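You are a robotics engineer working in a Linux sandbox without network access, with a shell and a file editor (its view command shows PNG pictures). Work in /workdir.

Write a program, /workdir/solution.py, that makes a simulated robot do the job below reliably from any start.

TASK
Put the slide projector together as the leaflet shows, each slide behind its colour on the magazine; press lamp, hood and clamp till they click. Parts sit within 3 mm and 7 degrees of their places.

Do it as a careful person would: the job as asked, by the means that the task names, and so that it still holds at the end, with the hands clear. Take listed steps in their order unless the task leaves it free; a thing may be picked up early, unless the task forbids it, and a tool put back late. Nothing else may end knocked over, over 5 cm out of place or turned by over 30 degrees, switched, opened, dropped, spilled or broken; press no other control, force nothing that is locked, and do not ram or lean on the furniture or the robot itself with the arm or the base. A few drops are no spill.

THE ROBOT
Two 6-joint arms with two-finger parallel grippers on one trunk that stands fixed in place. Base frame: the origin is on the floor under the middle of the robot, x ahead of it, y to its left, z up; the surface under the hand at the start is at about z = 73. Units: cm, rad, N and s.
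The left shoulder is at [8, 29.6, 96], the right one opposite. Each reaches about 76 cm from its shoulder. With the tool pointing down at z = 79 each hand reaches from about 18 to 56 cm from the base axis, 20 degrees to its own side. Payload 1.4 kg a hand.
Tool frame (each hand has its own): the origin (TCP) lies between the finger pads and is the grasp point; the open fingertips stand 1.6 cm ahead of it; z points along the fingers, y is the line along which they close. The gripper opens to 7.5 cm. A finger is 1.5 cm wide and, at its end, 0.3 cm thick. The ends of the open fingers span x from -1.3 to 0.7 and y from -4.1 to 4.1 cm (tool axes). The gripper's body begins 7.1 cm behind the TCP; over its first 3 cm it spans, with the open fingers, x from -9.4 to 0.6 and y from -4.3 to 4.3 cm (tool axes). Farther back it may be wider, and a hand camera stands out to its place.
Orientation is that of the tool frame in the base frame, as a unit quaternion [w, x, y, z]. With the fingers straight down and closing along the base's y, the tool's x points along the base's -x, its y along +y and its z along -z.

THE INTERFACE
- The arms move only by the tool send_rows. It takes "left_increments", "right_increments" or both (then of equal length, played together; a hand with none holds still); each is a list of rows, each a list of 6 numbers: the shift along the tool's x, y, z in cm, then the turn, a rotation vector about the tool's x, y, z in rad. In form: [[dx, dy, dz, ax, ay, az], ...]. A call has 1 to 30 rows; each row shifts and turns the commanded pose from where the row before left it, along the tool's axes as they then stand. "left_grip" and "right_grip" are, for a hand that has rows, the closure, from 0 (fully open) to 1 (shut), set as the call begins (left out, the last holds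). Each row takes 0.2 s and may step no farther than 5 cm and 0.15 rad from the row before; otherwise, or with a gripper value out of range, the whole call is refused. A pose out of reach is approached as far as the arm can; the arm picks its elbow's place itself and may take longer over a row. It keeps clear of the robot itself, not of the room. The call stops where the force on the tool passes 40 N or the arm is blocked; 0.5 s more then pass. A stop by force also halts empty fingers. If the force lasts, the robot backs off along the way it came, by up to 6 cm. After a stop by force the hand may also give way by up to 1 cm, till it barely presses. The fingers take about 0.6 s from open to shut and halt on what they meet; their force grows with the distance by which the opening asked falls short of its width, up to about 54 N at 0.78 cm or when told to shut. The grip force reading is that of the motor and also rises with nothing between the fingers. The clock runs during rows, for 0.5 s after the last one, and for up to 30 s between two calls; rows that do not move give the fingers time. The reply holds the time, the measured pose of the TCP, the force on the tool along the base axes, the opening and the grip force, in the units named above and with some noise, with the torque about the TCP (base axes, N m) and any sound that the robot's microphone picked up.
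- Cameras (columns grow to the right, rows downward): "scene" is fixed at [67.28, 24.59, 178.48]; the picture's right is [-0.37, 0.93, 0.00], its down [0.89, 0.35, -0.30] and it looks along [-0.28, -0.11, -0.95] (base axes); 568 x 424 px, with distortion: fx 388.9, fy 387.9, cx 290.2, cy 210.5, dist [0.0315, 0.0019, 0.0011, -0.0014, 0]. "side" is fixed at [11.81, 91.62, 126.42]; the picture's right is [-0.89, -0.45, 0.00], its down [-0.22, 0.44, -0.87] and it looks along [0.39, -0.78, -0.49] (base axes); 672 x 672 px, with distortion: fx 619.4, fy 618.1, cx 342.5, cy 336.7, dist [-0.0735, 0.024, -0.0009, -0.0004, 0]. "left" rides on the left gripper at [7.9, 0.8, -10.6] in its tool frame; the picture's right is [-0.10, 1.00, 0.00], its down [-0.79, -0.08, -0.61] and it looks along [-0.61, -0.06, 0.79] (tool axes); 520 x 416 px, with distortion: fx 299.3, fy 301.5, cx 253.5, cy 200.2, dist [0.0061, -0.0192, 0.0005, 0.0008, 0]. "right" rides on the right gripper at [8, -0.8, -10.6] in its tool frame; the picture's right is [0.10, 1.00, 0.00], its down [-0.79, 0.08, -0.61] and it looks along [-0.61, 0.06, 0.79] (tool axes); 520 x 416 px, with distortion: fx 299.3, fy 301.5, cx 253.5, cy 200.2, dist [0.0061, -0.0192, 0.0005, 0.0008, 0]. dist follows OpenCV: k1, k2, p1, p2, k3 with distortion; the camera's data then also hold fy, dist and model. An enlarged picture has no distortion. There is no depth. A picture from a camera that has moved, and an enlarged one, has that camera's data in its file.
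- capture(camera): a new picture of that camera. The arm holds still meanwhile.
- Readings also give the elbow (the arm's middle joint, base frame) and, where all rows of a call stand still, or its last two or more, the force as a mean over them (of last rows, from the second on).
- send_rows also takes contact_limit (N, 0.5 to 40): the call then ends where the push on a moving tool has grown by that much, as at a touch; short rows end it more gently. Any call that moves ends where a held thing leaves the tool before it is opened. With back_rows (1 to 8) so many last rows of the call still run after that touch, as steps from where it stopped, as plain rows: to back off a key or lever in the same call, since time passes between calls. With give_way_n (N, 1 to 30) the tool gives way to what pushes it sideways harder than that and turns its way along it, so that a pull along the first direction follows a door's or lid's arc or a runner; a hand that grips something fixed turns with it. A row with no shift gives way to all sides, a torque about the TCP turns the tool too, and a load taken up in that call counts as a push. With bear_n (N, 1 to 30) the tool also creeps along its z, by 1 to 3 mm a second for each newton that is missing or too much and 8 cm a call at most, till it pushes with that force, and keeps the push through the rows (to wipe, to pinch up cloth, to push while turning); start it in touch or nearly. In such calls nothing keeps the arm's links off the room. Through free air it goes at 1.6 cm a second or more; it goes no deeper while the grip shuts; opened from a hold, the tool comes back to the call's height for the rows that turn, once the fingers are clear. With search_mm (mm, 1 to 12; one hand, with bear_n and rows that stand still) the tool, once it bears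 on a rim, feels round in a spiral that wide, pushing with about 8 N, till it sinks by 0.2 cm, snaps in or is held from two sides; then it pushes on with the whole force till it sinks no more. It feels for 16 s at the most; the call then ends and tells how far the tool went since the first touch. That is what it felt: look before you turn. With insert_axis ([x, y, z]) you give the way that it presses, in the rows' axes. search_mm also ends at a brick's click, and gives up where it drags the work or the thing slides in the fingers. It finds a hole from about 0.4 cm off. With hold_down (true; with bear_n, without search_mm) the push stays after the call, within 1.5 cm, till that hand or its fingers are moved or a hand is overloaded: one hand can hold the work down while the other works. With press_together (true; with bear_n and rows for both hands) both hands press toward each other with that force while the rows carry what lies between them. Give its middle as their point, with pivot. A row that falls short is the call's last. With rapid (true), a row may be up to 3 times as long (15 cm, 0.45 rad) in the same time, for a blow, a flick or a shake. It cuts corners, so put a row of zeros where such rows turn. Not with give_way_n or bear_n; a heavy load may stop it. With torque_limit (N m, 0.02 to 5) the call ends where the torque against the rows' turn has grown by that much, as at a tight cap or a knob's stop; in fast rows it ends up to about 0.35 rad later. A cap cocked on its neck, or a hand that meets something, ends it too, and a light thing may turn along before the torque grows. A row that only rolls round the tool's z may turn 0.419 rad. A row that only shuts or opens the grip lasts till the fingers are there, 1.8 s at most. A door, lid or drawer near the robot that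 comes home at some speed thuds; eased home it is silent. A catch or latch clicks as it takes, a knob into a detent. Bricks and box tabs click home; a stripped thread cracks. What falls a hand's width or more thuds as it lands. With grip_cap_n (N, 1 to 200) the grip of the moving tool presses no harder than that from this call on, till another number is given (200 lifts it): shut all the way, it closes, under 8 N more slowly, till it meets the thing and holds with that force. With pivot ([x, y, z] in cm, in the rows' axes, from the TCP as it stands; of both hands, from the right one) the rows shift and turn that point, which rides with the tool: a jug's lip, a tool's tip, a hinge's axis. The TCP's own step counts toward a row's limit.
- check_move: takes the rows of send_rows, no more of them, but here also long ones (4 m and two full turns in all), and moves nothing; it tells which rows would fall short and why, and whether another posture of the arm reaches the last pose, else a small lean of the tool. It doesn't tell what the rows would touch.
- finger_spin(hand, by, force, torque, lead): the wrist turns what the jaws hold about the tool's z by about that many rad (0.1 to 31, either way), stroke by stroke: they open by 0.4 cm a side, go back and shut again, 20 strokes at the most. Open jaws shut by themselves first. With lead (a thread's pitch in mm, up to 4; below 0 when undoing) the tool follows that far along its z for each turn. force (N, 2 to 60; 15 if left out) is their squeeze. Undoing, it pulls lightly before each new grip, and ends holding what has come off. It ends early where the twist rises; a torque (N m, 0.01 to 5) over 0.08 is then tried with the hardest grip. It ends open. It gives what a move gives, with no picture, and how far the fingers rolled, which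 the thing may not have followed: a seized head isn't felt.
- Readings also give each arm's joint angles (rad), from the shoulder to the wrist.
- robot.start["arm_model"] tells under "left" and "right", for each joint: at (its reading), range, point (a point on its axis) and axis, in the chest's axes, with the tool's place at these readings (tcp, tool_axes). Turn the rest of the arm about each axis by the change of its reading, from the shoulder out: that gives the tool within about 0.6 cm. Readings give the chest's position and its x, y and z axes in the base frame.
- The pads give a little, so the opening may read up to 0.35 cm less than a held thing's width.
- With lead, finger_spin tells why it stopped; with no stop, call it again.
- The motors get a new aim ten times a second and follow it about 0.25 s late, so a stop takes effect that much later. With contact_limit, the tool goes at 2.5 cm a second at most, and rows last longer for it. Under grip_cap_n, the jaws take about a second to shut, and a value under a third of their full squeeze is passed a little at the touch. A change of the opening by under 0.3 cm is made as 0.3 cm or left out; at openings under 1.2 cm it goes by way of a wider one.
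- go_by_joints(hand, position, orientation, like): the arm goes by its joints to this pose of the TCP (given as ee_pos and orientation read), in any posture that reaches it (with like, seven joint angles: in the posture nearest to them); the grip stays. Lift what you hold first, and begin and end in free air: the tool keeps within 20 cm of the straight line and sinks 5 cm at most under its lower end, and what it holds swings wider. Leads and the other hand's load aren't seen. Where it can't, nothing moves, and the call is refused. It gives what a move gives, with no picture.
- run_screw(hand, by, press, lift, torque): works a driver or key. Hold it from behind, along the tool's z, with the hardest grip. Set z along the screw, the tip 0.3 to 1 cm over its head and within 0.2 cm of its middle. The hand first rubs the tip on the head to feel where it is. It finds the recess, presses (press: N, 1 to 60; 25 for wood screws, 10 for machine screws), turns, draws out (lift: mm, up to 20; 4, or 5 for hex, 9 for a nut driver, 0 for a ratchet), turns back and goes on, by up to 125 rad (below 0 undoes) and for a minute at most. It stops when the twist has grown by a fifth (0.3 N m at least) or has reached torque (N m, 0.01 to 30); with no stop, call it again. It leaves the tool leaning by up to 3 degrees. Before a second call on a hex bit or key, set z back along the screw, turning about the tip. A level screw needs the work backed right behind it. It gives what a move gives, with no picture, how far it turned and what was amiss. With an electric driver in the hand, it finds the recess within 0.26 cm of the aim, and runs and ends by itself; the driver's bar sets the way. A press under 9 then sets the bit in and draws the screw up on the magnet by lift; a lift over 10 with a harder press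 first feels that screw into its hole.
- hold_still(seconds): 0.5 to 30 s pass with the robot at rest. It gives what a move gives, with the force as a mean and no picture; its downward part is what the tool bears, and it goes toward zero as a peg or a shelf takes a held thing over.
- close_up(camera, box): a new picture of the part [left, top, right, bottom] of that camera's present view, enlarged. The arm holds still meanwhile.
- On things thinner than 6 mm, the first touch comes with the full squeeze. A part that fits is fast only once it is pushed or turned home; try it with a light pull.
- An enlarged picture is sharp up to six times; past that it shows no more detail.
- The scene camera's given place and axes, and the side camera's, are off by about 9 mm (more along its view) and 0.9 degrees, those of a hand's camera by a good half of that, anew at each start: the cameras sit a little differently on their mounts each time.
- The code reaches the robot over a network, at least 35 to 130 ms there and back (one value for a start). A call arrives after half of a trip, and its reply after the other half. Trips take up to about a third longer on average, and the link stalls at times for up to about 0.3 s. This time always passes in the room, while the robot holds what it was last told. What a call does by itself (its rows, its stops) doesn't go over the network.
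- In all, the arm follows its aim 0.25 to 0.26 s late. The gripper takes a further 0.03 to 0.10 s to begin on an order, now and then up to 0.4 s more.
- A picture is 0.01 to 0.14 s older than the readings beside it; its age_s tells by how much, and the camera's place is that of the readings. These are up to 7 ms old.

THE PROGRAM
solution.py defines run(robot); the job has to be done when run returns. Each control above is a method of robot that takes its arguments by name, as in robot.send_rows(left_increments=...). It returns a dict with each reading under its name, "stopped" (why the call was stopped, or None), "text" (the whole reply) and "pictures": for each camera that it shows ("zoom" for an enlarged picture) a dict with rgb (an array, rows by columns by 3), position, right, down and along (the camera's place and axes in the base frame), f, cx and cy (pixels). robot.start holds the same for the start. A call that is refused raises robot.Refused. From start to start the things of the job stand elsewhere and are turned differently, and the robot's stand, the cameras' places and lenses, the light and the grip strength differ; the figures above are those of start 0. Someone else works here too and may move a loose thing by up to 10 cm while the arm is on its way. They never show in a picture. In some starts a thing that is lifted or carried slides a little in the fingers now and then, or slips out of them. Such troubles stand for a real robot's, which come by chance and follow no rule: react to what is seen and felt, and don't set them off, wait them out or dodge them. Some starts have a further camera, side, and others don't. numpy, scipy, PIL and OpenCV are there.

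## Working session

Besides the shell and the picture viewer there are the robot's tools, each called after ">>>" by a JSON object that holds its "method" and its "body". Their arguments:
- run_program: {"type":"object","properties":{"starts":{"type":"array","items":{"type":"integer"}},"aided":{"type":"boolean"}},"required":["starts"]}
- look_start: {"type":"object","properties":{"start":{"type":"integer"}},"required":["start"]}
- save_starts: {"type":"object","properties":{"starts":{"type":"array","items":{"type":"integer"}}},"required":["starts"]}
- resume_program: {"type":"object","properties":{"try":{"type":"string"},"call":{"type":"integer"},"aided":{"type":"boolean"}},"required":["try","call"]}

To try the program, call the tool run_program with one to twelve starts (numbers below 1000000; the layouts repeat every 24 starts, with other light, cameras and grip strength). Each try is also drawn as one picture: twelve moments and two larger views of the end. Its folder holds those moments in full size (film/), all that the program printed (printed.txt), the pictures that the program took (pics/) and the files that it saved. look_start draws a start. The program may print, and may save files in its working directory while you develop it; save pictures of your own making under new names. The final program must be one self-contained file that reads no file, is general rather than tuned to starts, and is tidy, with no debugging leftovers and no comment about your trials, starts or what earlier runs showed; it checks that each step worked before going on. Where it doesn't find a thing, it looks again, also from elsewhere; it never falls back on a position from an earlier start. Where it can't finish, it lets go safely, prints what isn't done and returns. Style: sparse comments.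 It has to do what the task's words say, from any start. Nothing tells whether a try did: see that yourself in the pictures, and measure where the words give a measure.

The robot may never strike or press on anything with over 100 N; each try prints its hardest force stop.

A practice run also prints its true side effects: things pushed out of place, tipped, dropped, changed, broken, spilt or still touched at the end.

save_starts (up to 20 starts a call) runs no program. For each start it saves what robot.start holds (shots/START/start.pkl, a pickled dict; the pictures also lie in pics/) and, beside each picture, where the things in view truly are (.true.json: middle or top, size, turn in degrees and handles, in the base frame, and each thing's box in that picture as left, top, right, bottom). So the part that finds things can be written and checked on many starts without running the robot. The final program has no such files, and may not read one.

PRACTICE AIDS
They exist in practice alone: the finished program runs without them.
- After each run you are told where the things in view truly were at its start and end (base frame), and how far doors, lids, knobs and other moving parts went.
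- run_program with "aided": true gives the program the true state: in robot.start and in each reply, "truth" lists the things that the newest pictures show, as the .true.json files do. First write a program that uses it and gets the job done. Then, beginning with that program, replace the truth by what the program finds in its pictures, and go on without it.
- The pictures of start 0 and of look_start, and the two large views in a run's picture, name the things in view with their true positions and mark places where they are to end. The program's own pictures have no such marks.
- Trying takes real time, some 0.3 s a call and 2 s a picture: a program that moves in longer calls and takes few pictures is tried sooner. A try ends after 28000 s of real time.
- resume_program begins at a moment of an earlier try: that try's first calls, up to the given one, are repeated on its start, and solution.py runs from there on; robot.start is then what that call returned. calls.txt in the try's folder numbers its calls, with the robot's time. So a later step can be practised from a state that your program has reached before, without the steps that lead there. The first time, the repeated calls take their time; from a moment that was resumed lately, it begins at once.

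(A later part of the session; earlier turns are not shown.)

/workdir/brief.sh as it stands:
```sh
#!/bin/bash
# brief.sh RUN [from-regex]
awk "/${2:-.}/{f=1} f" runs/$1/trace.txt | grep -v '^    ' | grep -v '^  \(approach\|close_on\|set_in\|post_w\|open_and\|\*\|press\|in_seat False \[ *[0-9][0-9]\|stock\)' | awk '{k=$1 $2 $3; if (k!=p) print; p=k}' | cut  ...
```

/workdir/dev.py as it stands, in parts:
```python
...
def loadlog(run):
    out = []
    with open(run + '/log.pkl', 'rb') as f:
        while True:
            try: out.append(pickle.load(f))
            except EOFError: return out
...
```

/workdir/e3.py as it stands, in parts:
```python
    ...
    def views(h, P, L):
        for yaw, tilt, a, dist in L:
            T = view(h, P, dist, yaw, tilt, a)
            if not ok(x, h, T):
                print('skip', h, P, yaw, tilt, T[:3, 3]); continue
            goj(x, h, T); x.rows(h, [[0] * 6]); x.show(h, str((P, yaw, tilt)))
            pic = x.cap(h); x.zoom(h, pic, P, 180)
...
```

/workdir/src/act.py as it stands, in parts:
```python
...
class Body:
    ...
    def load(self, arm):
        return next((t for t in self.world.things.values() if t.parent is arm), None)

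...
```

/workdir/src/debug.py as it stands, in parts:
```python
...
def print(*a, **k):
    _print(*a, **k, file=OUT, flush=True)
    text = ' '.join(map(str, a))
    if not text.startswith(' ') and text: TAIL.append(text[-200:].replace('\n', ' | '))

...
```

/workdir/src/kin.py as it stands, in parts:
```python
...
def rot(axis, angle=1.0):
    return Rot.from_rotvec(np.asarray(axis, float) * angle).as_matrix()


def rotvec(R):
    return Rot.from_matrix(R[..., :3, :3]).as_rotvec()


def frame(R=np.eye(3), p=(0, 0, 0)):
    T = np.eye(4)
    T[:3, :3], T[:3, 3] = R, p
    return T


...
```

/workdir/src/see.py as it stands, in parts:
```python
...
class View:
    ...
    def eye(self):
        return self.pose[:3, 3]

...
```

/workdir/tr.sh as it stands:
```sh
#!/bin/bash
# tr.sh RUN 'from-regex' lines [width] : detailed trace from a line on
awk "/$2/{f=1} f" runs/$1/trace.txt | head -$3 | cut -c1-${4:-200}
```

```bash
cd /workdir && cat runs/022_start59/printed.txt | tail -30; cat > t17.py <<'E'
import pickle,sys,numpy as np
np.set_printoptions(precision=2,suppress=True,linewidth=200)
f=open(f'runs/{sys.argv[1]}/views.pkl','rb'); last={}
while True:
    try: n,pose,things,arms=pickle.load(f)
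    except EOFError: break
    for k in sys.argv[2:]:
        if k in things and (k not in last or np.abs(things[k]-last[k]).max()>0.5):
            print(n,k,things[k][:3,3],'x',things[k][:3,0]); last[k]=things[k]
E
python t17.py 022_start59 'condenser 1' 'condenser 2' 'optics tray' | head -20
python - <<'E'
import cv2,numpy as np
a=cv2.imread('/workdir/runs/022_start59/stock9.jpg');b=cv2.imread('/workdir/runs/022_start59/stock251.jpg')
print(a.shape,b.shape)
h=min(a.shape[0],b.shape[0]);w=min(a.shape[1],b.shape[1])
cv2.imwrite('/workdir/v/a.png',cv2.resize(np.vstack([a[:h,:w],b[:h,:w]]),None,fx=.7,fy=.7,interpolation=cv2.INTER_AREA))
E
```

```text
solution.py:2423: RuntimeWarning: invalid value encountered in arccos
  tilt = lambda st: np.degrees(np.arccos(-st.tool(m.a, m.g)[0][2, 2])) if hasattr(st, 'best') and np.isfinite(m.cost) else 0
no click lamp
no click lamp
the condenser 2 is not where it was
found condenser 2[55.9  0.  76.8] missing []
the condenser 2 is not where it was
found condenser 2[49.3  2.1 78.1] missing []
the condenser 2 is not where it was
found condenser 2[49.3  2.2 78.1] missing []
the condenser 2 could not be fitted
Not done: condenser 2, filter, hood, lens, clamp, magazine, red, orange, yellow, green, blue, purple, white
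cpu 190 calls 456
9 condenser 1 [48.42 38.37 76.28] x [0.42 0.91 0.01]
9 condenser 2 [48.45 38.42 76.3 ] x [0.42 0.91 0.04]
9 optics tray [50.17 31.84 73.  ] x [-0.05 -1.   -0.  ]
14 condenser 1 [47.76 38.03 76.28] x [0.41 0.91 0.01]
14 condenser 2 [47.79 38.08 76.3 ] x [0.41 0.91 0.04]
14 optics tray [49.55 31.52 73.  ] x [-0.05 -1.   -0.  ]
19 condenser 1 [47.36 37.48 76.28] x [0.41 0.91 0.01]
19 condenser 2 [47.39 37.52 76.3 ] x [0.41 0.91 0.04]
19 optics tray [49.1  30.94 73.02] x [-0.05 -1.    0.  ]
224 condenser 1 [46.72 37.4  86.78] x [ 0.4   0.92 -0.  ]
226 condenser 1 [50.02  0.65 87.53] x [ 0.96 -0.28  0.01]
230 condenser 1 [49.71  0.43 81.75] x [ 0.96 -0.29 -0.  ]
238 condenser 1 [49.8   0.41 79.27] x [ 0.95 -0.3   0.03]
251 condenser 2 [55.9   0.04 76.77] x [-0.09  0.01 -1.  ]
254 condenser 2 [55.71  0.04 76.  ] x [-0.04 -0.06 -1.  ]
268 condenser 2 [49.32  2.13 78.09] x [-0.63  0.2  -0.75]
284 condenser 2 [47.63  1.46 78.59] x [-0.03 -0.04 -1.  ]
287 condenser 2 [49.15  0.73 79.6 ] x [ 0.08 -0.13 -0.99]
316 condenser 2 [49.    2.22 76.83] x [-0.03 -0.03 -1.  ]
328 condenser 2 [55.94  0.08 76.8 ] x [-0.07 -0.   -1.  ]
(676, 1257, 3) (659, 1240, 3)
```

View /workdir/v/a.png

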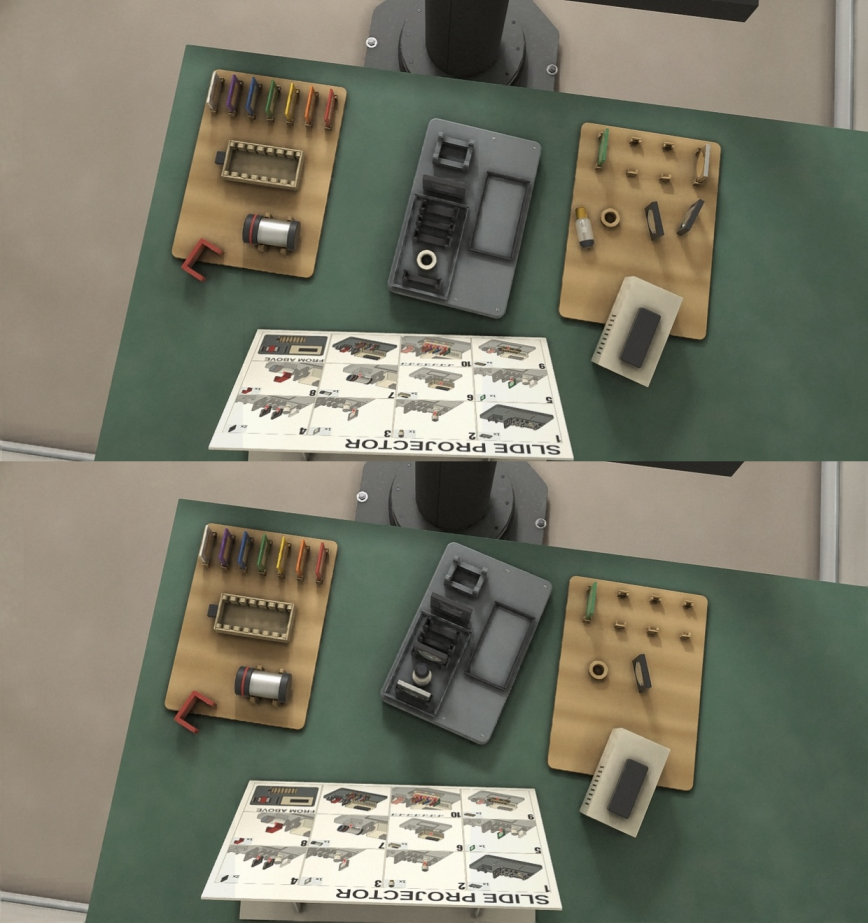

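```bash
cd /workdir && for s in 48 49 50 52 53 54 55 56 57 58 60; do echo $s; python t17.py 022_start$s 'condenser 1' 'condenser 2' | head -2; done; cat t11.py; cat lib.py
```

```text
48
12 condenser 1 [50.31 51.55 76.26] x [ 0.66  0.75 -0.  ]
12 condenser 2 [44.59 51.62 76.22] x [ 1.    0.01 -0.  ]
49
9 condenser 1 [46.61 39.23 76.25] x [0.34 0.94 0.01]
9 condenser 2 [46.61 39.24 76.25] x [0.34 0.94 0.01]
50
9 condenser 1 [39.96 23.17 76.25] x [0.99 0.14 0.  ]
9 condenser 2 [39.96 23.17 76.25] x [0.99 0.14 0.  ]
52
9 condenser 1 [47.12 38.54 76.25] x [-0.03  1.    0.01]
9 condenser 2 [54.67 41.75 76.26] x [-0.89  0.46 -0.02]
53
9 condenser 1 [57.22 33.62 76.22] x [-1.    0.09 -0.01]
9 condenser 2 [50.11 49.13 73.78] x [-0.03  0.06 -1.  ]
54
10 condenser 1 [58.02 35.06 76.24] x [-0.95  0.3  -0.01]
10 condenser 2 [58.   35.05 76.25] x [-0.95  0.3  -0.  ]
55
12 condenser 1 [52.68 37.21 76.29] x [0.42 0.91 0.  ]
12 condenser 2 [55.34 43.29 76.26] x [-0.84  0.55  0.  ]
56
11 condenser 1 [43.18 26.28 76.21] x [0.97 0.25 0.  ]
11 condenser 2 [43.18 26.28 76.23] x [0.97 0.25 0.  ]
57
7 condenser 1 [47.8  55.25 75.49] x [0.89 0.46 0.02]
7 condenser 2 [47.79 55.25 75.53] x [0.89 0.46 0.02]
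58
9 condenser 1 [42.14 51.02 75.51] x [-0.06  1.    0.01]
9 condenser 2 [42.15 51.01 75.54] x [-0.06  1.    0.01]
60
7 condenser 1 [42.02 42.04 76.27] x [-0.79  0.62 -0.  ]
7 condenser 2 [40.45 30.7  76.24] x [ 0.8   0.59 -0.  ]
# t11.py kind RUN... : candidates of the first survey, crops of the chosen ones and of the true places
from replay import *
import cv2
from dev import tile
kind=sys.argv[1]; ims=[]
TRUE={'49':[(46.8,39.5,76.3),(48.4,54.8,73.7)],'50':[(44.6,26.5,76.3),(39.4,22.8,76.3)],'54':[(57.4,35.5,76.3),(54.1,48.8,73.8)],'56':[(33.1,28.8,76.3),(42.8,26.6,76.3)],'58':[(41.1,50,76.3),(54.2,54.2,73.7)],'59':[(48.3,32.3,76.3),(47,37.6,76.3)]}
for run in sys.argv[2:]:
    out=[]; keep={}
    def patch(ns):
        ns['print']=lambda *a,**k:None
        S=ns['Survey']; chk=S.check; fnd=S.find
        def check(self,k,T,cov,scene):
            r=chk(self,k,T,cov,scene)
            if k==kind and keep.get('in'): out[-1].append(r)
            return r
        def find(self,k,*a,**kw):
            keep['in']=True; keep['view']=self.view
            if k==kind: out.append([])
            r=fnd(self,k,*a,**kw); keep['in']=False; return r
        S.check=check; S.find=find
        def stop(self,arm): raise Stop()
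        ns['Job'].get_bearings=stop
    ns,job=replay('runs/'+run,30,current=True,patch=patch); v=keep['view']; M=ns['MODELS'][kind]
    print(run,TRUE.get(run[-2:]))
    for L in out:
        print('  ',*[f"{ns['apply'](r.pose,M.centre).round(0)} up{abs(r.pose[2,0]):.1f} m{r.merit:.2f} s{r.support:.2f}/{r.count} c{r.colour:.2f};" for r in sorted(L,key=lambda r:-r.merit)[:4]])
    things=[t for t in job.world.things.values() if t.kind==kind]
    for P in [t.centre for t in things]+TRUE.get(run[-2:],[]):
        uv=v.project(np.array(P)); k=2.5; W=250; im=cv2.warpAffine(v.rgb[:,:,::-1].copy(),np.array([[k,0,W/2-k*uv[0]],[0,k,W/2-k*uv[1]]]),(W,W),flags=cv2.INTER_CUBIC); im=(255*(im/255)**.75).astype(np.uint8)
        for t in things:
            e=ns['Edges'](v,M,t.pose,[],3); q=((e.place(v,t.pose)[1]-uv)*k+W/2).astype(int); q=q[((q>=0)&(q<W)).all(1)]; im[q[:,1],q[:,0]]=(0,0,255)
        cv2.putText(im,run[-2:],(3,12),0,.45,(0,255,255),1); ims.append(im)
cv2.imwrite(os.environ.get('OUT','v/a.png'),tile(ims,4))
from dev import *
for _f in ('shape', 'models', 'see', 'find', 'world', 'plan', 'act', 'job'):
    exec(compile(open(f'/workdir/src/{_f}.py').read(), f'/workdir/src/{_f}.py', 'exec'))
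def getview(path, T=None):
    p = loadpic(path); return View(p, camT(p) if T is None else T)
def draw(view, items, others=(), s=1.5, gamma=.7, flip=False, spacing=2.5, label=''):
    im = cv2.resize((255 * (view.rgb[:, :, ::-1] / 255.) ** gamma).astype(np.uint8), None, fx=s, fy=s, interpolation=cv2.INTER_CUBIC)
    for k, (m, T) in enumerate(items):
        e = Edges(view, m, T, list(others) + [x for j, x in enumerate(items) if j != k], spacing, 6000, 1.0)
        uv = ((e.place(view, T)[1] + .5) * s - .5).round().astype(int)
        im[uv[:, 1], uv[:, 0]] = np.where(e.weight[:, None] > .5, [(0, 0, 255), (255, 0, 255), (255, 255, 0)][k % 3], (0, 255, 255))
    if flip: im = im[::-1, ::-1].copy()
    cv2.putText(im, label, (3, 12), 0, .45, (0, 255, 255), 1)
    return im
def camcov(view, T, s=1., a=3.):
    tcp = view.eye + 13 * view.pose[:3, 2]; A = carry(tcp, T[:3, 3]); return A @ spread(s, a) @ A.T
def Y(d): return turn(EZ, np.radians(d))
def rundir(s): return f'/workdir/runs/{"009" if s < 12 else "010"}_start{s}'
def mosaic(s):
    d = rundir(s) + '/pics/'
    wide = loadpic(d + '004_scene') if os.path.exists(d + '004_scene.png') else loadpic(sorted(glob.glob(d + '*_scene.png'))[1])
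    tiles = [p for p in map(loadpic, sorted(glob.glob(d + '*_zoom.png'))) if p['position'][2] > 130]
    return View(stitch(wide, tiles), camT(wide))
def truth(s): return loadlog(rundir(s))[0][2]['truth']
def tpose(r,h):
    q=r[h+'_orientation']; return frame(Rot.from_quat([q[1],q[2],q[3],q[0]]).as_matrix(),r[h+'_ee_pos'])
def startof(s): return pickle.load(open(f'/workdir/shots/{s}/start.pkl','rb'))
```

```bash
cd /workdir && cat src/shape.py | sed -n 60,158p
```

```text
def box(x0, x1, y0, y1, z0, z1, paint, edges='all'):
    return prism(rectangle(x0, x1, y0, y1), z0, z1, paint, 2, edges)


def bevelled(x0, x1, y0, y1, z0, z1, depth, cuts, paint):
    """A box whose end at z1 is drawn in by cuts = (at x0, at x1, at y0, at y1) over the last depth."""
    sx, sy, sz = np.sign([x1 - x0, y1 - y0, z1 - z0])
    foot, top = rectangle(x0, x1, y0, y1), rectangle(x0 + sx * cuts[0], x1 - sx * cuts[1], y0 + sy * cuts[2], y1 - sy * cuts[3])
    return Solid([lift(foot, z0), lift(foot, z1 - sz * depth), lift(top, z1)], paint)


def rounded(x0, x1, y0, y1, z0, z1, corner, fillet, paint, foot=True, steps=3):
    a = np.linspace(0, np.pi / 2, 3)
    levels = [(z0 + fillet * (1 - np.cos(t)), fillet * (1 - np.sin(t))) for t in a] if foot else [(z0, 0)]
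    levels += [(z1 - fillet * (1 - np.sin(t)), fillet * (1 - np.cos(t))) for t in a]
    return Solid([lift(rectangle(x0 + d, x1 - d, y0 + d, y1 - d, max(corner - d, 0.02), steps), z) for z, d in levels], paint, 'outline')


def lathe(profile, paint, axis=2, centre=(0, 0), edges='all'):
    return Solid([lift(circle(r, centre), z, axis) for z, r in profile], paint, edges)


class Model:
    def __init__(self, solids):
        self.solids = solids
        drawn = [(k, s) for k, s in enumerate(solids) if s.drawn] or [(0, solids[0])]
        for name in ('a', 'b', 'n1', 'n2', 'crease'):
            setattr(self, name, np.concatenate([getattr(s, name) for _, s in drawn]))
        self.owner = np.concatenate([np.full(len(s.a), k) for k, s in drawn])
        self.low = np.array([s.points.min(0) for s in solids])
        self.high = np.array([s.points.max(0) for s in solids])
        self.points = np.concatenate([s.points for s in solids])
        self.corners = np.array(list(product(*zip(self.low.min(0), self.high.max(0)))))
        self.centre = self.corners.mean(0)
        self.radius = np.linalg.norm(self.points - self.centre, axis=1).max()
        size = self.high - self.low
        area = np.bincount([PAINTS[s.paint] for s in solids], (size * np.roll(size, 1, 1)).sum(1))
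        self.shares = {k: a / area.sum() for k, a in enumerate(area) if a and k > PAINTS['glass']}
        self.field = None

    def distance(self, P):
        """Distance of points from the body, up to NEAR, read from a grid that is made at first use."""
        cell, corner = max(0.06, self.radius / 170), self.low.min(0) - NEAR
        if self.field is None:
            self.field = np.full(((self.high.max(0) + NEAR - corner) / cell + 1).astype(int), NEAR, np.float16)
            for s, low, high in zip(self.solids, self.low, self.high):
                lo, hi = ((low - NEAR - corner) / cell + 1e-6).astype(int), ((high + NEAR - corner) / cell + 1 - 1e-6).astype(int)
                X = np.ix_(*[np.float32(c + cell * np.arange(a, b)) for c, a, b in zip(corner, lo, hi)])
                d = np.sqrt(sum(np.maximum(np.maximum(float(a) - x, x - float(b)), 0) ** 2 for x, a, b in zip(X, low, high)))
                for n, offset in zip(s.normals.tolist(), s.offsets.tolist()) if s.slanted else ():
                    d = np.maximum(d, n[0] * X[0] + n[1] * X[1] + (n[2] * X[2] - offset))
                part = self.field[lo[0]:hi[0], lo[1]:hi[1], lo[2]:hi[2]]
                part[:] = np.minimum(part, d)
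        i, j, k = np.moveaxis(((P - corner) / cell + 0.5).astype(np.int32), -1, 0)
        return self.field.ravel()[np.ravel_multi_index((i, j, k), self.field.shape, mode='clip')].astype(np.float32)

    @lru_cache(None)
    def skin(self, spacing):
        """Points along the edges and across the faces of the body."""
        out = []
        for s, low, high in zip(self.solids, self.low, self.high):
            grid = np.stack(np.meshgrid(*[np.linspace(a, b, int((b - a) / spacing) + 2) for a, b in zip(low, high)]), -1).reshape(-1, 3)
            depth = (grid @ s.normals.T - s.offsets).max(1)
            steps = np.linspace(0, 1, int((high - low).max() / spacing) + 2)[:, None, None]
            out += [grid[np.abs(depth) < 0.05], (s.a + steps * (s.b - s.a)).reshape(-1, 3)]
        out = np.concatenate(out)
        out = out[np.unique(np.rint(out / (0.8 * spacing)), axis=0, return_index=True)[1]]
        return out[bunched(out)]


def cast(origin, rays, scene):
    """First hits of unit rays on a list of (model, pose) before the table: range, model, solid, paint and normal."""
    n = len(rays)
    reach, normal = np.full(n, 1e4), np.tile(EZ, (n, 1))
    which, solid, paint = np.full(n, -1), np.full(n, -1), np.where(rays[:, 2] < -0.2, PAINTS['table'], 0)
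    for k, (model, T) in enumerate(scene):
        o, D = (origin - T[:3, 3]) @ T[:3, :3], rays @ T[:3, :3]
        c = model.centre - o
        near = np.flatnonzero(c @ c - (D @ c) ** 2 < model.radius ** 2)
        if not len(near):
            continue
        slope = (1 / (D[near] + 1e-9)).astype(np.float32)
        enter, leave = -np.inf, np.inf
        for i in range(3):
            t0 = (model.low[:, i] - o[i] - 1e-3).astype(np.float32)[:, None] * slope[:, i]
            t1 = (model.high[:, i] - o[i] + 1e-3).astype(np.float32)[:, None] * slope[:, i]
            enter, leave = np.maximum(enter, np.minimum(t0, t1)), np.minimum(leave, np.maximum(t0, t1))
        inside = (enter < leave) & (leave > 0) & (enter < reach[near])
        for j in np.flatnonzero(inside.any(1)):
            s, i = model.solids[j], near[inside[j]]
            along = D[i] @ s.normals.T + 1e-12
            t = (s.offsets - s.normals @ o) / along
            front = np.where(along < 0, t, -np.inf)
            face, first = front.argmax(1), front.max(1)
            hit = (first < np.where(along > 0, t, np.inf).min(1)) & (first > 0) & (first < reach[i] - 1e-4)
            i = i[hit]
            reach[i], which[i], solid[i], paint[i], normal[i] = first[hit], k, j, PAINTS[s.paint], s.normals[face[hit]] @ T[:3, :3].T
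    return reach, which, solid, paint, normal
```

```bash
cd /workdir && ./brief.sh 022_start55 '== lens' | cut -c1-150 | head -120
```

```text
 == lens (call 277, t=516.0)
  plan_pick R g=121 w=3.82 cost=5.93 skew=0 tilts 21>26 via [51.   -6.   75.21] up [0. 0. 1.] 1.4s
  plan_pick R g=165 w=3.82 cost=5.97 skew=0 tilts 30>22 via [57.   -8.   75.21] up [0. 0. 1.] 1.1s
  plan_place R g=0 w=3.70 cost=4.57 skew=0 tilts 0>23 via [51.   -6.   75.21] up [0. 0. 1.] 0.7s
  plan_pick L g=166 w=3.82 cost=1.42 skew=0 tilts 30>30  0.5s
  plan_place L g=0 w=3.67 cost=4.15 skew=0 tilts 0>30 via [47.   -6.   75.21] up [0. 0. 1.] 0.8s
  plan_pick L g=139 w=3.82 cost=1.50 skew=0 tilts 30>30  0.3s
  plan_place L g=0 w=3.67 cost=4.26 skew=0 tilts 0>31 via [49.   -6.   75.21] up [0. 0. 1.] 0.8s
  plan_pick L g=139 w=3.82 cost=1.51 skew=0 tilts 30>30  0.3s
  plan_place L g=0 w=3.65 cost=4.25 skew=0 tilts 0>31 via [49.   -6.   75.21] up [0. 0. 1.] 0.9s
  plan_pick L g=166 w=3.82 cost=1.44 skew=0 tilts 30>30  0.4s
  plan_place L g=0 w=3.67 cost=4.18 skew=0 tilts 0>31 via [49.   -6.   75.21] up [0. 0. 1.] 0.8s
  plan_pick L g=166 w=3.82 cost=1.45 skew=0 tilts 30>30  0.4s
the lens slipped out of the fingers
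found lens[47.6 -6.9 75.1] missing []
  plan_pick L g=145 w=3.82 cost=1.44 skew=0 tilts 30>30  0.3s
  plan_place L g=0 w=3.65 cost=4.21 skew=0 tilts 0>31 via [49.   -6.   75.21] up [0. 0. 1.] 0.8s
  plan_pick L g=145 w=3.82 cost=1.44 skew=0 tilts 30>30  0.3s
  plan_place L g=0 w=3.65 cost=0.32 skew=0 tilts 0>32  0.1s
  in_seat True [ 0.04 -0.03  0.27] [8.96 4.03 6.27]
 == clamp (call 464, t=973.3)
  plan_pick R g=2281 w=3.77 cost=9.95 skew=0 tilts 35>45 via [ 63.94 -31.63  75.03] up [-1.  0.  0.] 2.3s
  plan_place R g=0 w=3.62 cost=8.72 skew=0 tilts 0>45 via [ 63.94 -31.63  75.03] up [-1.  0.  0.] 2.4s
  plan_pick R g=204 w=5.38 cost=5.60 skew=0 tilts 46>45 via [ 63.  -30.   73.8] up [0. 0. 1.] 2.0s
  plan_place R g=0 w=5.14 cost=5.48 skew=0 tilts 0>45 via [ 63.  -30.   73.8] up [0. 0. 1.] 2.2s
  plan_pick R g=2713 w=2.46 cost=2.28 skew=0 tilts 46>45  0.1s
  plan_place R g=0 w=2.40 cost=4.23 skew=0 tilts 0>44 via [47. -6. 73.] up [0. 0. 1.] 1.3s
  plan_pick L g=1088 w=5.38 cost=0.50 skew=0 tilts 29>30  0.1s
the left arm was held up
found missing []
  plan_pick L g=224 w=5.38 cost=0.85 skew=0 tilts 30>30  0.1s
the fingers met something at the clamp
found missing []
  plan_pick L g=896 w=5.38 cost=1.34 skew=0 tilts 30>30  0.1s
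the fingers met something at the clamp
found missing []
  plan_pick R g=2711 w=2.46 cost=1.77 skew=0 tilts 52>53  0.1s
  plan_place R g=0 w=2.40 cost=0.58 skew=0 tilts 0>52  0.0s
  in_seat True [0.09 0.1  0.6 ] [8.42 4.09 5.35]
  clicked True
  in_seat True [0.07 0.05 0.19] [8.4  4.08 5.3 ]
 == magazine (call 643, t=1412.8)
  plan_pick R g=459 w=0.90 cost=1.98 skew=0 tilts 7>7  0.1s
  plan_place R g=0 w=0.84 cost=0.69 skew=0 tilts 0>8  0.0s
  in_seat True [0.05 0.03 0.14] [ 0.98 -4.75  3.03]
  labels
  labels ['green', 'red', 'white', 'blue', 'yellow', 'purple', 'orange']
 == green (call 673, t=1492.2)
  plan_pick R g=414 w=0.30 cost=0.24 skew=0 tilts 22>22  0.2s
  plan_place R g=0 w=0.24 cost=0.05 skew=0 tilts 0>22  0.1s
  in_seat True [ 0.04 -0.03  0.43] [-4.47 -0.02  2.84]
 == red (call 708, t=1572.7)
  plan_pick R g=222 w=0.30 cost=0.62 skew=0 tilts 22>22  0.2s
  plan_place R g=0 w=0.24 cost=0.04 skew=0 tilts 0>22  0.1s
  in_seat True [ 0.01 -0.03  0.43] [-3.   -0.01  2.84]
 == white (call 733, t=1621.9)
  plan_pick R g=222 w=0.30 cost=0.62 skew=0 tilts 22>22  0.2s
  plan_place R g=0 w=0.24 cost=0.05 skew=0 tilts 0>23  0.1s
  in_seat True [0.1  0.   0.57] [-1.57 -0.07  2.88]
 == blue (call 759, t=1677.2)
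  plan_pick R g=222 w=0.30 cost=0.37 skew=0 tilts 22>22  0.2s
  plan_place R g=0 w=0.24 cost=0.08 skew=0 tilts 0>22  0.1s
  in_seat True [ 0.06 -0.01  0.44] [-0.03 -0.05  2.86]
 == yellow (call 792, t=1750.2)
  plan_pick R g=222 w=0.30 cost=0.64 skew=0 tilts 22>22  0.2s
  plan_place R g=0 w=0.24 cost=0.43 skew=0 tilts 0>21  0.1s
  in_seat True [0.01 0.01 0.95] [ 1.51 -0.01  2.89]
 == purple (call 826, t=1829.0)
  plan_pick R g=224 w=0.30 cost=0.75 skew=0 tilts 30>30  0.2s
  plan_place R g=0 w=0.24 cost=0.30 skew=0 tilts 0>29  0.1s
  in_seat True [ 0.09 -0.03  0.38] [ 2.94 -0.07  2.84]
 == orange (call 852, t=1884.2)
  plan_pick R g=224 w=0.30 cost=0.53 skew=0 tilts 30>30  0.2s
  plan_place R g=0 w=0.24 cost=0.14 skew=0 tilts 0>28  0.1s
  in_seat True [ 0.06 -0.08  1.36] [ 4.45 -0.02  2.79]
 == hood (call 887, t=1965.1)
  in_seat True [0.1  0.03 0.47] [-5.82  4.02  3.03]
 == lens (call 889, t=1965.1)
  in_seat True [ 0.06 -0.04  0.07] [8.94 4.05 6.26]
 == clamp (call 891, t=1965.1)
  in_seat True [0.09 0.02 0.26] [8.41 4.08 5.27]
 == magazine (call 893, t=1965.1)
  in_seat True [0.04 0.03 0.21] [ 0.96 -4.81  3.03]
 == green (call 895, t=1965.1)
  in_seat True [ 0.05 -0.03  0.4 ] [-4.47 -0.04  2.84]
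 == red (call 897, t=1965.1)
  in_seat True [ 0.04 -0.04  0.38] [-2.97 -0.03  2.83]
 == white (call 899, t=1965.1)
  in_seat True [ 0.06 -0.06  1.09] [-1.55 -0.02  2.81]
 == blue (call 903, t=1977.9)
  in_seat True [ 0.06 -0.09  0.99] [-0.06 -0.02  2.79]
 == yellow (call 907, t=1983.0)
  in_seat True [0.03 0.01 1.04] [ 1.52 -0.02  2.89]
 == purple (call 909, t=1983.0)
  in_seat False [ 2.1  -0.01 20.47] [0.91 0.25 2.87]
  plan_pick L g=1171 w=5.00 cost=3.15 skew=0 tilts 42>23  0.2s
the fingers met something at the purple
found missing []
  in_seat False [ 2.34  0.06 16.62] [0.67 0.12 2.94]
  plan_pick R g=2125 w=5.00 cost=4.16 skew=0 tilts 60>45  0.2s
  plan_pick R g=224 w=0.30 cost=1.59 skew=0 tilts 30>30  0.2s
  plan_place R g=0 w=0.24 cost=0.29 skew=0 tilts 0>30  0.1s
the purple does not go in
  plan_place R g=0 w=0.24 cost=4.13 skew=0 tilts 0>29 via [ 42.5  -14.21  76.28] up [ 0. -0.  1.] 0.8s
the right arm was held up
found missing []
  plan_place R g=0 w=0.24 cost=4.04 skew=0 tilts 0>29 via [ 42.53 -14.17  76.28] up [ 0. -0.  1.] 0.8s
the right arm was held up
found missing []
  plan_place R g=0 w=0.24 cost=4.12 skew=0 tilts 0>29 via [ 42.54 -14.15  76.29] up [ 0. -0.  1.] 0.8s
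the right arm was held up
found missing []
  plan_place R g=0 w=0.24 cost=4.13 skew=0 tilts 0>29 via [ 42.55 -14.14  76.29] up [ 0. -0.  1.] 0.7s
the right arm was held up
found missing []
  plan_place R g=0 w=0.24 cost=4.13 skew=0 tilts 0>29 via [ 42.56 -14.13  76.29] up [ 0. -0.  1.] 0.7s
the right arm was held up
found missing []
  plan_place R g=0 w=0.24 cost=4.13 skew=0 tilts 0>29 via [ 42.57 -14.12  76.29] up [ 0. -0.  1.] 0.7s
the right arm was held up
```

```bash
cd /workdir && ./tr.sh 022_start55 '== purple .call 909' 9 250; echo; grep -n -B7 'right arm was held up' runs/022_start55/trace.txt | head -28 | cut -c1-330; echo;  grep -n -B6 'left arm was held up' runs/022_start55/trace.txt | head -8 | cut -c1-330; grep -n -B5 'met something at the clamp' runs/022_start55/trace.txt | head -14 | cut -c1-330
```

```text
 == purple (call 909, t=1983.0)
    @910 r   projector 0.61/353/c1 d=0.00,0.0;   magazine 0.60/695/c1 d=0.01,0.0;   hood 0.76/145/c2 d=0.02,0.0;   optics tr 0.61/44/c0 d=0.01,0.0;  *purple 0.59/85/c3 d=0.03,0.7
    @911 l   slide tra 0.66/296/c0 d=0.00,0.0;   magazine 0.50/287/c0 d=0.00,0.0;   projector 0.66/134/c0 d=0.00,0.0;   hood 0.88/168/c1 d=0.00,0.0;  *purple 0.80/40/c7 d=1.65,19.6
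    #912 t=1988.7 r n=6 [47.83, 0.44, 86.11] F[2.5, 1.7, 0.2] op=7.46/0.0 
    @913 r   magazine 0.57/706/c2 d=0.27,0.3;   projector 0.60/377/c0 d=0.02,0.0;   hood 0.65/69/c2 d=0.05,0.1;  *purple 0.75/36/c3 d=1.54,20.0
    #914 t=1995.9 r n=27 [15.33, -62.15, 101.91] F[0.2, -2.3, 1.1] op=7.46/0.0 
    #915 t=1998.9 l n=11 [50.36, 16.91, 93.23] F[-0.4, 0.4, -0.5] op=7.46/0.1 
    @916 l   slide tra 0.62/364/c0 d=0.18,0.1;   projector 0.58/164/c0 d=0.05,0.1;   hood 0.81/265/c8 d=0.12,0.1;   magazine 0.45/151/c1 d=0.02,0.0;  *purple 0.53/57/c1 d=0.03,0.4
    #917 t=2003.8 l n=16 [45.25, 2.41, 86.76] F[-2.5, 0.8, -0.7] op=7.46/0.1 

1489-    #1093 t=2504.7 r n=14 [39.7, -12.8, 81.49] F[-0.7, -0.5, -0.1] op=0.24/30.2 
1490-    #1094 t=2508.1 r n=13 [39.78, -12.63, 80.77] F[-1.3, -0.2, 4.4] op=0.24/30.4 
1491-    feel left [-1.45  0.52  1.04]
1492-    #1095 t=2511.6 r n=14 [39.71, -12.59, 80.76] F[0.1, -0.3, 4.0] op=0.24/30.7 
1493-    bear [-1.52  0.56  0.1 ]
1494-    #1096 t=2516.0 r n=18 [39.39, -12.75, 81.42] F[0.4, 0.9, -0.7] op=0.24/30.2 
1495-    #1097 t=2517.5 r n=3 [37.85, -12.53, 81.38] F[-0.3, -0.2, -0.2] op=0.24/30.6 
1496:the right arm was held up
--
1510-  post_witness (call 1113)
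1511-    #1114 t=2544.3 l n=24 [37.75, 13.84, 101.45] F[1.0, -1.2, 2.4] op=7.46/0.0 
1512-    @1115 r   slide tra 0.54/501/c1 d=0.16,0.2;   projector 0.58/199/c2 d=0.17,0.3;   magazine 0.70/111/c0 d=0.02,0.0;  *purple 0.56/94/c1 d=0.00,0.0
1513-    @1116 l   slide tra 0.65/658/c1 d=0.14,0.1;  *purple 0.66/244/c3 d=0.11,0.2
1514-    #1117 t=2547.4 r n=6 [39.61, -12.75, 82.83] F[-0.1, -0.5, 1.0] op=0.24/30.0 
1515-    #1118 t=2551.8 r n=18 [39.53, -12.7, 81.65] F[1.6, 0.2, 0.4] op=0.24/31.1 
1516-    #1119 t=2553.3 r n=3 [37.91, -12.37, 81.7] F[-1.0, -1.5, -0.4] op=0.24/29.7 
1517:the right arm was held up
--
1531-  post_witness (call 1135)
1532-    #1136 t=2581.2 l n=24 [37.58, 13.82, 101.5] F[0.8, -0.9, 0.4] op=7.46/0.1 
1533-    @1137 r   slide tra 0.55/486/c1 d=0.17,0.2;   projector 0.61/201/c2 d=0.17,0.3;   magazine 0.67/120/c0 d=0.01,0.0;  *purple 0.55/99/c7 d=0.01,0.0
1534-    @1138 l   slide tra 0.62/661/c2 d=0.35,0.3;  *purple 0.60/266/c19 d=0.24,0.2
1535-    #1139 t=2584.3 r n=6 [39.69, -12.75, 82.96] F[0.5, 0.8, -0.5] op=0.24/30.4 
1536-    #1140 t=2588.7 r n=18 [39.59, -12.7, 81.73] F[0.8, 0.7, 0.1] op=0.24/30.2 
1537-    #1141 t=2590.1 r n=3 [38.12, -12.37, 81.74] F[2.4, -0.8, -0.7] op=0.24/31.0 
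1538:the right arm was held up
--
1552-  post_witness (call 1157)

288-    #215 t=403.8 l n=16 [65.23, 39.15, 85.98] F[-0.7, -0.8, -0.2] op=3.74/0.0 
289-    @216 l   optics tr 0.82/132/c0 d=0.06,0.1;  *hood 0.73/239/c1 d=0.07,0.1
290-    #217 t=408.9 l n=21 [66.12, 38.56, 83.2] F[-1.2, -0.2, -0.2] op=3.74/0.0 
291-    #218 t=410.2 l n=2 [66.05, 38.6, 83.17] F[-2.1, -0.9, -1.0] op=2.98/29.9 
292-    #219 t=411.4 l n=3 [65.36, 38.5, 83.82] F[0.6, -0.5, -2.0] op=2.98/29.5 
293-    #220 t=412.6 l n=3 [65.07, 38.55, 83.46] F[-0.3, 0.1, -1.7] op=2.98/29.7 
294:the left arm was held up
--
751-    #559 t=1224.1 l n=6 [48.57, -6.45, 87.44] F[0.5, 0.0, 0.0] op=6.34/0.2 
752-    #560 t=1229.0 l n=20 [48.69, -7.14, 79.1] F[0.4, -0.4, 0.5] op=6.34/0.1 
753-    @561 l   slide tra 0.60/399/c1 d=0.09,0.2;   magazine 0.52/356/c1 d=0.03,0.0;  *clamp 0.61/219/c7 d=0.13,0.2
754-    #562 t=1234.5 l n=20 [48.92, -8.0, 76.7] F[-0.9, -0.4, -0.8] op=6.34/0.0 
755-    #563 t=1238.1 l n=14 [48.89, -7.89, 76.61] F[1.2, -0.3, -0.4] op=6.34/0.2 
756:the fingers met something at the clamp
--
773-    #580 t=1268.8 l n=5 [48.4, -5.14, 86.21] F[-0.8, 0.3, -0.9] op=6.29/0.0 
774-    #581 t=1273.6 l n=20 [48.67, -6.01, 78.61] F[-0.8, 0.1, -0.9] op=6.29/0.0 
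775-    @582 l   slide tra 0.60/339/c1 d=0.09,0.1;   magazine 0.53/380/c0 d=0.02,0.0;  *clamp 0.61/214/c11 d=0.11,0.3
776-    #583 t=1279.0 l n=20 [48.74, -6.91, 76.12] F[1.5, -0.1, -0.6] op=6.29/0.0 
777-    #584 t=1282.7 l n=14 [48.7, -6.83, 76.01] F[-0.9, -0.2, -0.6] op=6.29/0.2 
778:the fingers met something at the clamp
```

```bash
cd /workdir && ./tr.sh 022_start55 'plan_pick L g=166 w=3.82 cost=1.42' 24 250
```

```text
  plan_pick L g=166 w=3.82 cost=1.42 skew=0 tilts 30>30  0.5s
    #300 t=574.9 r n=26 [14.56, -62.2, 102.34] F[0.9, -2.2, 1.1] op=4.39/0.1 
    #301 t=581.3 l n=29 [50.13, -5.14, 86.0] F[-1.4, 2.0, -0.2] op=4.7/0.1 
    @302 l   slide tra 0.64/497/c1 d=0.24,0.1;   magazine 0.54/635/c1 d=0.03,0.1;   projector 0.66/307/c1 d=0.08,0.1;   clamp? 0.55/35/c0 d=0.00,0.0;  *lens 0.59/299/c7 d=0.58,1.2
  plan_pick L g=166 w=3.82 cost=0.93 skew=0 tilts 31>30  0.4s
  close_on (call 302)
    #303 t=586.8 l n=20 [50.73, -5.22, 79.25] F[-1.1, -0.5, -0.2] op=4.7/0.2 
    @304 l   projector 0.60/400/c0 d=0.06,0.1;   slide tra 0.59/368/c0 d=0.06,0.1;   magazine 0.51/208/c1 d=0.03,0.0;  *lens 0.55/303/c1 d=0.08,0.3
    #305 t=591.8 l n=20 [51.22, -5.68, 76.59] F[0.0, 0.2, -0.7] op=4.7/0.2 
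    #306 t=593.4 l n=2 [51.29, -5.77, 76.65] F[-0.4, -0.3, -0.1] op=3.67/29.5 
    #307 t=594.6 l n=3 [50.81, -5.26, 77.61] F[-2.6, 1.7, -0.4] op=3.67/29.0 
    #308 t=597.2 l n=10 [50.49, -4.88, 86.97] F[0.2, 0.6, -0.9] op=3.67/28.9 
    @309 l   projector 0.70/427/c0 d=0.10,0.1;   magazine 0.52/391/c0 d=0.03,0.0;   slide tra 0.71/171/c0 d=0.03,0.0;  *lens 0.62/260/c0 d=0.04,0.6
  plan_place L g=0 w=3.67 cost=4.15 skew=0 tilts 0>30 via [47.   -6.   75.21] up [0. 0. 1.] 0.8s
  set_in (call 309)
    #310 t=601.2 l n=11 [46.5, -6.51, 86.96] F[0.7, -0.5, -1.1] op=3.67/29.3 
  post_witness (call 310)
    #311 t=607.0 r n=22 [33.56, -31.22, 99.89] F[-0.1, 0.4, -0.3] op=7.49/0.1 
    @312 l   projector 0.64/731/c0 d=0.09,0.1;   slide tra 0.58/348/c1 d=0.11,0.1;   magazine 0.60/362/c1 d=0.05,0.1;  *lens 0.61/297/c3 d=0.06,0.6
    @313 r   projector 0.51/500/c5 d=1.30,1.0;   hood 0.84/250/c0 d=0.01,0.1;  *lens 0.58/247/c2 d=0.08,0.3
    #314 t=611.6 l n=7 [46.46, -6.71, 78.61] F[0.8, -0.1, -1.3] op=3.67/28.9 
    #315 t=615.4 l n=15 [46.22, -6.61, 77.02] F[0.8, -0.4, -2.4] op=3.67/28.9 
    @316 l   projector 0.59/446/c0 d=0.11,0.1;   slide tra 0.55/171/c0 d=0.04,0.0;   magazine 0.52/237/c1 d=0.04,0.1;  *lens 0.54/256/c1 d=0.01,0.2
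    @317 r   projector 0.59/211/c0 d=0.04,0.0;   slide tra 0.72/53/c0 d=0.04,0.0;  *lens 0.53/274/c1 d=0.02,0.1
```

```bash
cd /workdir && cat > t18.py <<'E'
# t18.py RUN from to : calls in short
from dev import *
import sys
L=loadlog('/workdir/runs/'+sys.argv[1])
for n in range(int(sys.argv[2]),int(sys.argv[3])+1):
    name,a,r=L[n]
    if name!='send_rows': continue
    h='left' if 'left_increments' in a else 'right'; rows=np.array(a[h+'_increments'])
    S=np.eye(4)
    for row in rows: S=S@frame(rot(row[3:]),row[:3])
    q=r[h+'_orientation']; R=Rot.from_quat([q[1],q[2],q[3],q[0]]).as_matrix()
    print(n,h[0],'cmd',(R@S[:3,3]).round(2),np.degrees(R@rotvec(S)).round(1),'at',r[h+'_ee_pos'],'q',r[h+'_joint angles'],'F',r[h+'_wrist_force'],r[h+'_moment'],*[l[:250] for l in r['text'].split('\n') if not l.startswith(('left_','right_','clock','chest')) and (not 'joints allow' in l or (l.startswith(h) and len(sys.argv)>4))])
E
python t18.py 022_start55 1088 1097; python t18.py 022_start55 217 221;  python t18.py 022_start55 560 563
```

```text
1088 r cmd [1.49 0.52 2.03] [ 1.1 -3.2 -0.3] at [39.79, -12.82, 81.54] q [0.506, 0.335, 0.0, 2.178, 0.127, 1.749, 0.38] F [0.2, 0.2, 0.3] [0.0, -0.01, 0.0]
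1091 r cmd [-0.01  0.03 -0.04] [-0.   0.  -0.1] at [39.7, -12.81, 81.48] q [0.506, 0.337, 0.0, 2.182, 0.126, 1.747, 0.382] F [-0.5, -0.4, 0.1] [-0.04, 0.0, 0.04]
1092 r cmd [0. 0. 0.] [ 0. -0.  0.] at [39.79, -12.69, 81.57] q [0.508, 0.337, 0.0, 2.176, 0.129, 1.749, 0.382] F [0.6, -0.6, -0.7] [0.0, 0.01, 0.0]
1093 r cmd [ 0. -0.  0.] [ 0. -0.  0.] at [39.7, -12.8, 81.49] q [0.506, 0.337, 0.0, 2.178, 0.129, 1.747, 0.384] F [-0.7, -0.5, -0.1] [0.01, 0.0, -0.03]
1094 r cmd [-0.09  0.   -1.53] [ 0. -0. -0.] at [39.78, -12.63, 80.77] q [0.511, 0.354, 0.0, 2.194, 0.086, 1.751, 0.384] F [-1.3, -0.2, 4.4] [-0.08, 0.06, 0.05]
1095 r cmd [-1.36 -0.55 -0.42] [-1.1  3.2  0.3] at [39.71, -12.59, 80.76] q [0.511, 0.354, 0.0, 2.194, 0.087, 1.749, 0.389] F [0.1, -0.3, 4.0] [0.05, -0.02, 0.0]
1096 r cmd [1.11 0.51 2.04] [ 1.2 -3.1 -0.3] at [39.39, -12.75, 81.42] q [0.513, 0.332, 0.0, 2.187, 0.129, 1.751, 0.387] F [0.4, 0.9, -0.7] [-0.04, 0.03, -0.01]
1097 r cmd [-1.58  0.33  0.25] [0.2 3.5 1.5] at [37.85, -12.53, 81.38] q [0.525, 0.321, 0.0, 2.183, 0.195, 1.724, 0.394] F [-0.3, -0.2, -0.2] [0.0, -0.01, -0.01]
217 l cmd [ 0.93 -0.59 -2.68] [-0.1 -0.  -0.2] at [66.12, 38.56, 83.2] q [-0.23, 1.016, 0.0, 1.044, 0.412, 1.098, -0.579] F [-1.2, -0.2, -0.2] [-0.02, -0.03, -0.01]
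218 l cmd [0. 0. 0.] [0. 0. 0.] at [66.05, 38.6, 83.17] q [-0.232, 1.016, 0.0, 1.04, 0.421, 1.096, -0.581] F [-2.1, -0.9, -1.0] [-0.01, 0.0, -0.03]
219 l cmd [-0.    0.08  2.17] [0.1 0.1 0. ] at [65.36, 38.5, 83.82] q [-0.232, 1.009, 0.0, 1.009, 0.497, 1.098, -0.583] F [0.6, -0.5, -2.0] [0.01, 0.01, -0.01]
220 l cmd [-0.77 -0.11 -1.51] [-0.4  2.3  0. ] at [65.07, 38.55, 83.46] q [-0.232, 1.011, 0.0, 1.018, 0.499, 1.105, -0.581] F [-0.3, 0.1, -1.7] [0.06, 0.02, -0.02]
221 l cmd [-0.3   0.05 -0.36] [0.2 0.7 0.3] at [65.03, 38.6, 83.41] q [-0.234, 1.011, 0.0, 1.014, 0.506, 1.107, -0.585] F [-0.9, 0.5, 0.3] [0.03, -0.06, 0.03]
560 l cmd [ 0.15 -0.64 -8.14] [0.  0.1 0.1] at [48.69, -7.14, 79.1] q [0.661, 1.044, 0.0, 1.054, 0.592, 1.215, -0.714] F [0.4, -0.4, 0.5] [-0.02, -0.03, 0.01]
562 l cmd [ 0.22 -0.84 -2.56] [0.  0.  0.1] at [48.92, -8.0, 76.7] q [0.672, 1.115, 0.0, 1.014, 0.555, 1.22, -0.703] F [-0.9, -0.4, -0.8] [0.01, 0.0, -0.02]
563 l cmd [-0.    0.01  0.  ] [0. 0. 0.] at [48.89, -7.89, 76.61] q [0.67, 1.117, 0.0, 1.012, 0.56, 1.22, -0.703] F [1.2, -0.3, -0.4] [0.03, 0.01, -0.02]
```

```bash
cd /workdir && sed -n 55,120p src/kin.py; sed -n 1478,1495p runs/022_start55/trace.txt | cut -c1-220
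```

```text
    A = np.eye(6)
    A[:3, 3:] = np.cross(np.eye(3), np.subtract(end, start)).T
    return A


class Kinematics:
    """Closed-form model of one arm, with its sizes taken from the robot's own description."""

    def __init__(self, model, chest):
        keep = [0, 1, 3, 4, 5, 6]
        self.at = np.array(model['at'])[keep]
        self.range = np.array(model['range'])[keep]
        self.point = np.array(model['point'])[keep] + chest
        self.axis = unit(np.array(model['axis'])[keep])
        R = Rot.from_matrix(np.array(model['tool_axes']).T).as_matrix()
        self.tool = frame(R, np.array(model['tcp']) + chest)
        P, A = self.point, self.axis
        self.base = np.array([P[0, 0], P[0, 1], P[1, 2]])
        out = np.cross(A[1], EZ)
        self.azimuth = np.arctan2(out[1], out[0])
        self.spin = np.sign(A[0, 2])
        self.r0 = (P[1] - self.base) @ out
        upper, fore = P[2] - P[1], P[3] - P[2]
        self.l1, self.l2 = np.hypot(upper @ out, upper[2]), np.hypot(fore @ out, fore[2])
        link = np.cross(A[4], A[3])
        link *= np.sign(link @ R[:, 2])
        self.l3 = (P[4] - P[3]) @ link
        self.wrist = apply(inv(self.tool), P[3] + self.l3 * link)
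        self.zero = np.zeros(6)
        self.sign = np.array([self.spin, 1, 1, 1, np.sign(A[4] @ np.cross(link, A[1])), np.sign(A[5] @ R[:, 2])])
        self.zero = self.at - self._angles(self.tool[None])[0][0]

    def _angles(self, T):
        R, W = T[:, :3, :3], T[:, :3, 3] + T[:, :3, :3] @ self.wrist - self.base
        az = np.arctan2(W[:, 1], W[:, 0])
        out = np.stack([np.cos(az), np.sin(az), 0 * az], 1)
        side = np.cross(EZ, out)
        z = R[:, :, 2]
        pitch = np.arctan2((z * out).sum(1), z[:, 2]) % (2 * np.pi)
        lean = np.arcsin(np.clip((z * side).sum(1), -1, 1))
        ahead = np.cos(pitch)[:, None] * out - np.sin(pitch)[:, None] * EZ
        roll = np.arctan2((np.cross(ahead, R[:, :, 0]) * z).sum(1), (ahead * R[:, :, 0]).sum(1))
        r = np.hypot(W[:, 0], W[:, 1]) - self.r0 - self.l3 * np.sin(pitch)
        h = W[:, 2] - self.l3 * np.cos(pitch)
        d = np.hypot(r, h)
        bend = np.arccos(np.clip((d * d - self.l1 ** 2 - self.l2 ** 2) / (2 * self.l1 * self.l2), -1, 1))
        first = np.arctan2(r, h) - np.arctan2(self.l2 * np.sin(bend), self.l1 + self.l2 * np.cos(bend))
        q = np.stack([az, first, bend, pitch - first - bend, lean, roll], 1) * self.sign + self.zero
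        return q, self.l1 + self.l2 - d

    def solve(self, T):
        """Joint angles of poses, the reach left over (cm) and the distance from the nearest joint stop (rad)."""
        q, spare = self._angles(T.reshape(-1, 4, 4))
        free = np.minimum(q - self.range[:, 0], self.range[:, 1] - q).min(1)
        return (q, spare, free) if T.ndim == 3 else (q[0], spare[0], free[0])

    def chain(self, q):
        T, out = np.eye(4), []
        for a, p, d in zip(self.axis, self.point, np.asarray(q) - self.at):
            R = rot(a, d)
            T = T @ frame(R, p - R @ p)
            out.append(T)
        return out

    def forward(self, q):
        return self.chain(q)[-1] @ self.tool
    #1084 t=2477.8 r n=14 [39.6, -12.84, 81.45] F[-0.4, -0.5, 0.5] op=0.24/29.9 
    #1085 t=2481.4 r n=14 [39.55, -12.84, 81.38] F[0.4, -0.3, 0.4] op=0.24/30.0 
    #1086 t=2484.7 r n=13 [39.63, -12.75, 80.8] F[-1.0, -0.1, 6.1] op=0.24/30.1 
    feel left [-1.47  0.43  1.05]
    #1087 t=2488.3 r n=14 [39.62, -12.76, 80.8] F[0.9, 0.3, 2.4] op=0.24/30.1 
    bear [-1.49  0.42  0.13]
    #1088 t=2492.9 r n=19 [39.79, -12.82, 81.54] F[0.2, 0.2, 0.3] op=0.24/30.7 
    @1089 r   slide tra 0.54/645/c0 d=0.06,0.1;   projector 0.51/177/c6 d=0.07,0.1;   magazine 0.67/134/c1 d=0.07,0.1;  *purple 0.65/93/c2 d=0.00,0.0
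    @1090 l   slide tra 0.60/677/c0 d=0.01,0.0;  *purple 0.69/215/c2 d=0.02,0.1
    #1091 t=2497.5 r n=14 [39.7, -12.81, 81.48] F[-0.5, -0.4, 0.1] op=0.24/30.2 
    #1092 t=2501.1 r n=14 [39.79, -12.69, 81.57] F[0.6, -0.6, -0.7] op=0.24/30.8 
    #1093 t=2504.7 r n=14 [39.7, -12.8, 81.49] F[-0.7, -0.5, -0.1] op=0.24/30.2 
    #1094 t=2508.1 r n=13 [39.78, -12.63, 80.77] F[-1.3, -0.2, 4.4] op=0.24/30.4 
    feel left [-1.45  0.52  1.04]
    #1095 t=2511.6 r n=14 [39.71, -12.59, 80.76] F[0.1, -0.3, 4.0] op=0.24/30.7 
    bear [-1.52  0.56  0.1 ]
    #1096 t=2516.0 r n=18 [39.39, -12.75, 81.42] F[0.4, 0.9, -0.7] op=0.24/30.2 
    #1097 t=2517.5 r n=3 [37.85, -12.53, 81.38] F[-0.3, -0.2, -0.2] op=0.24/30.6 
```

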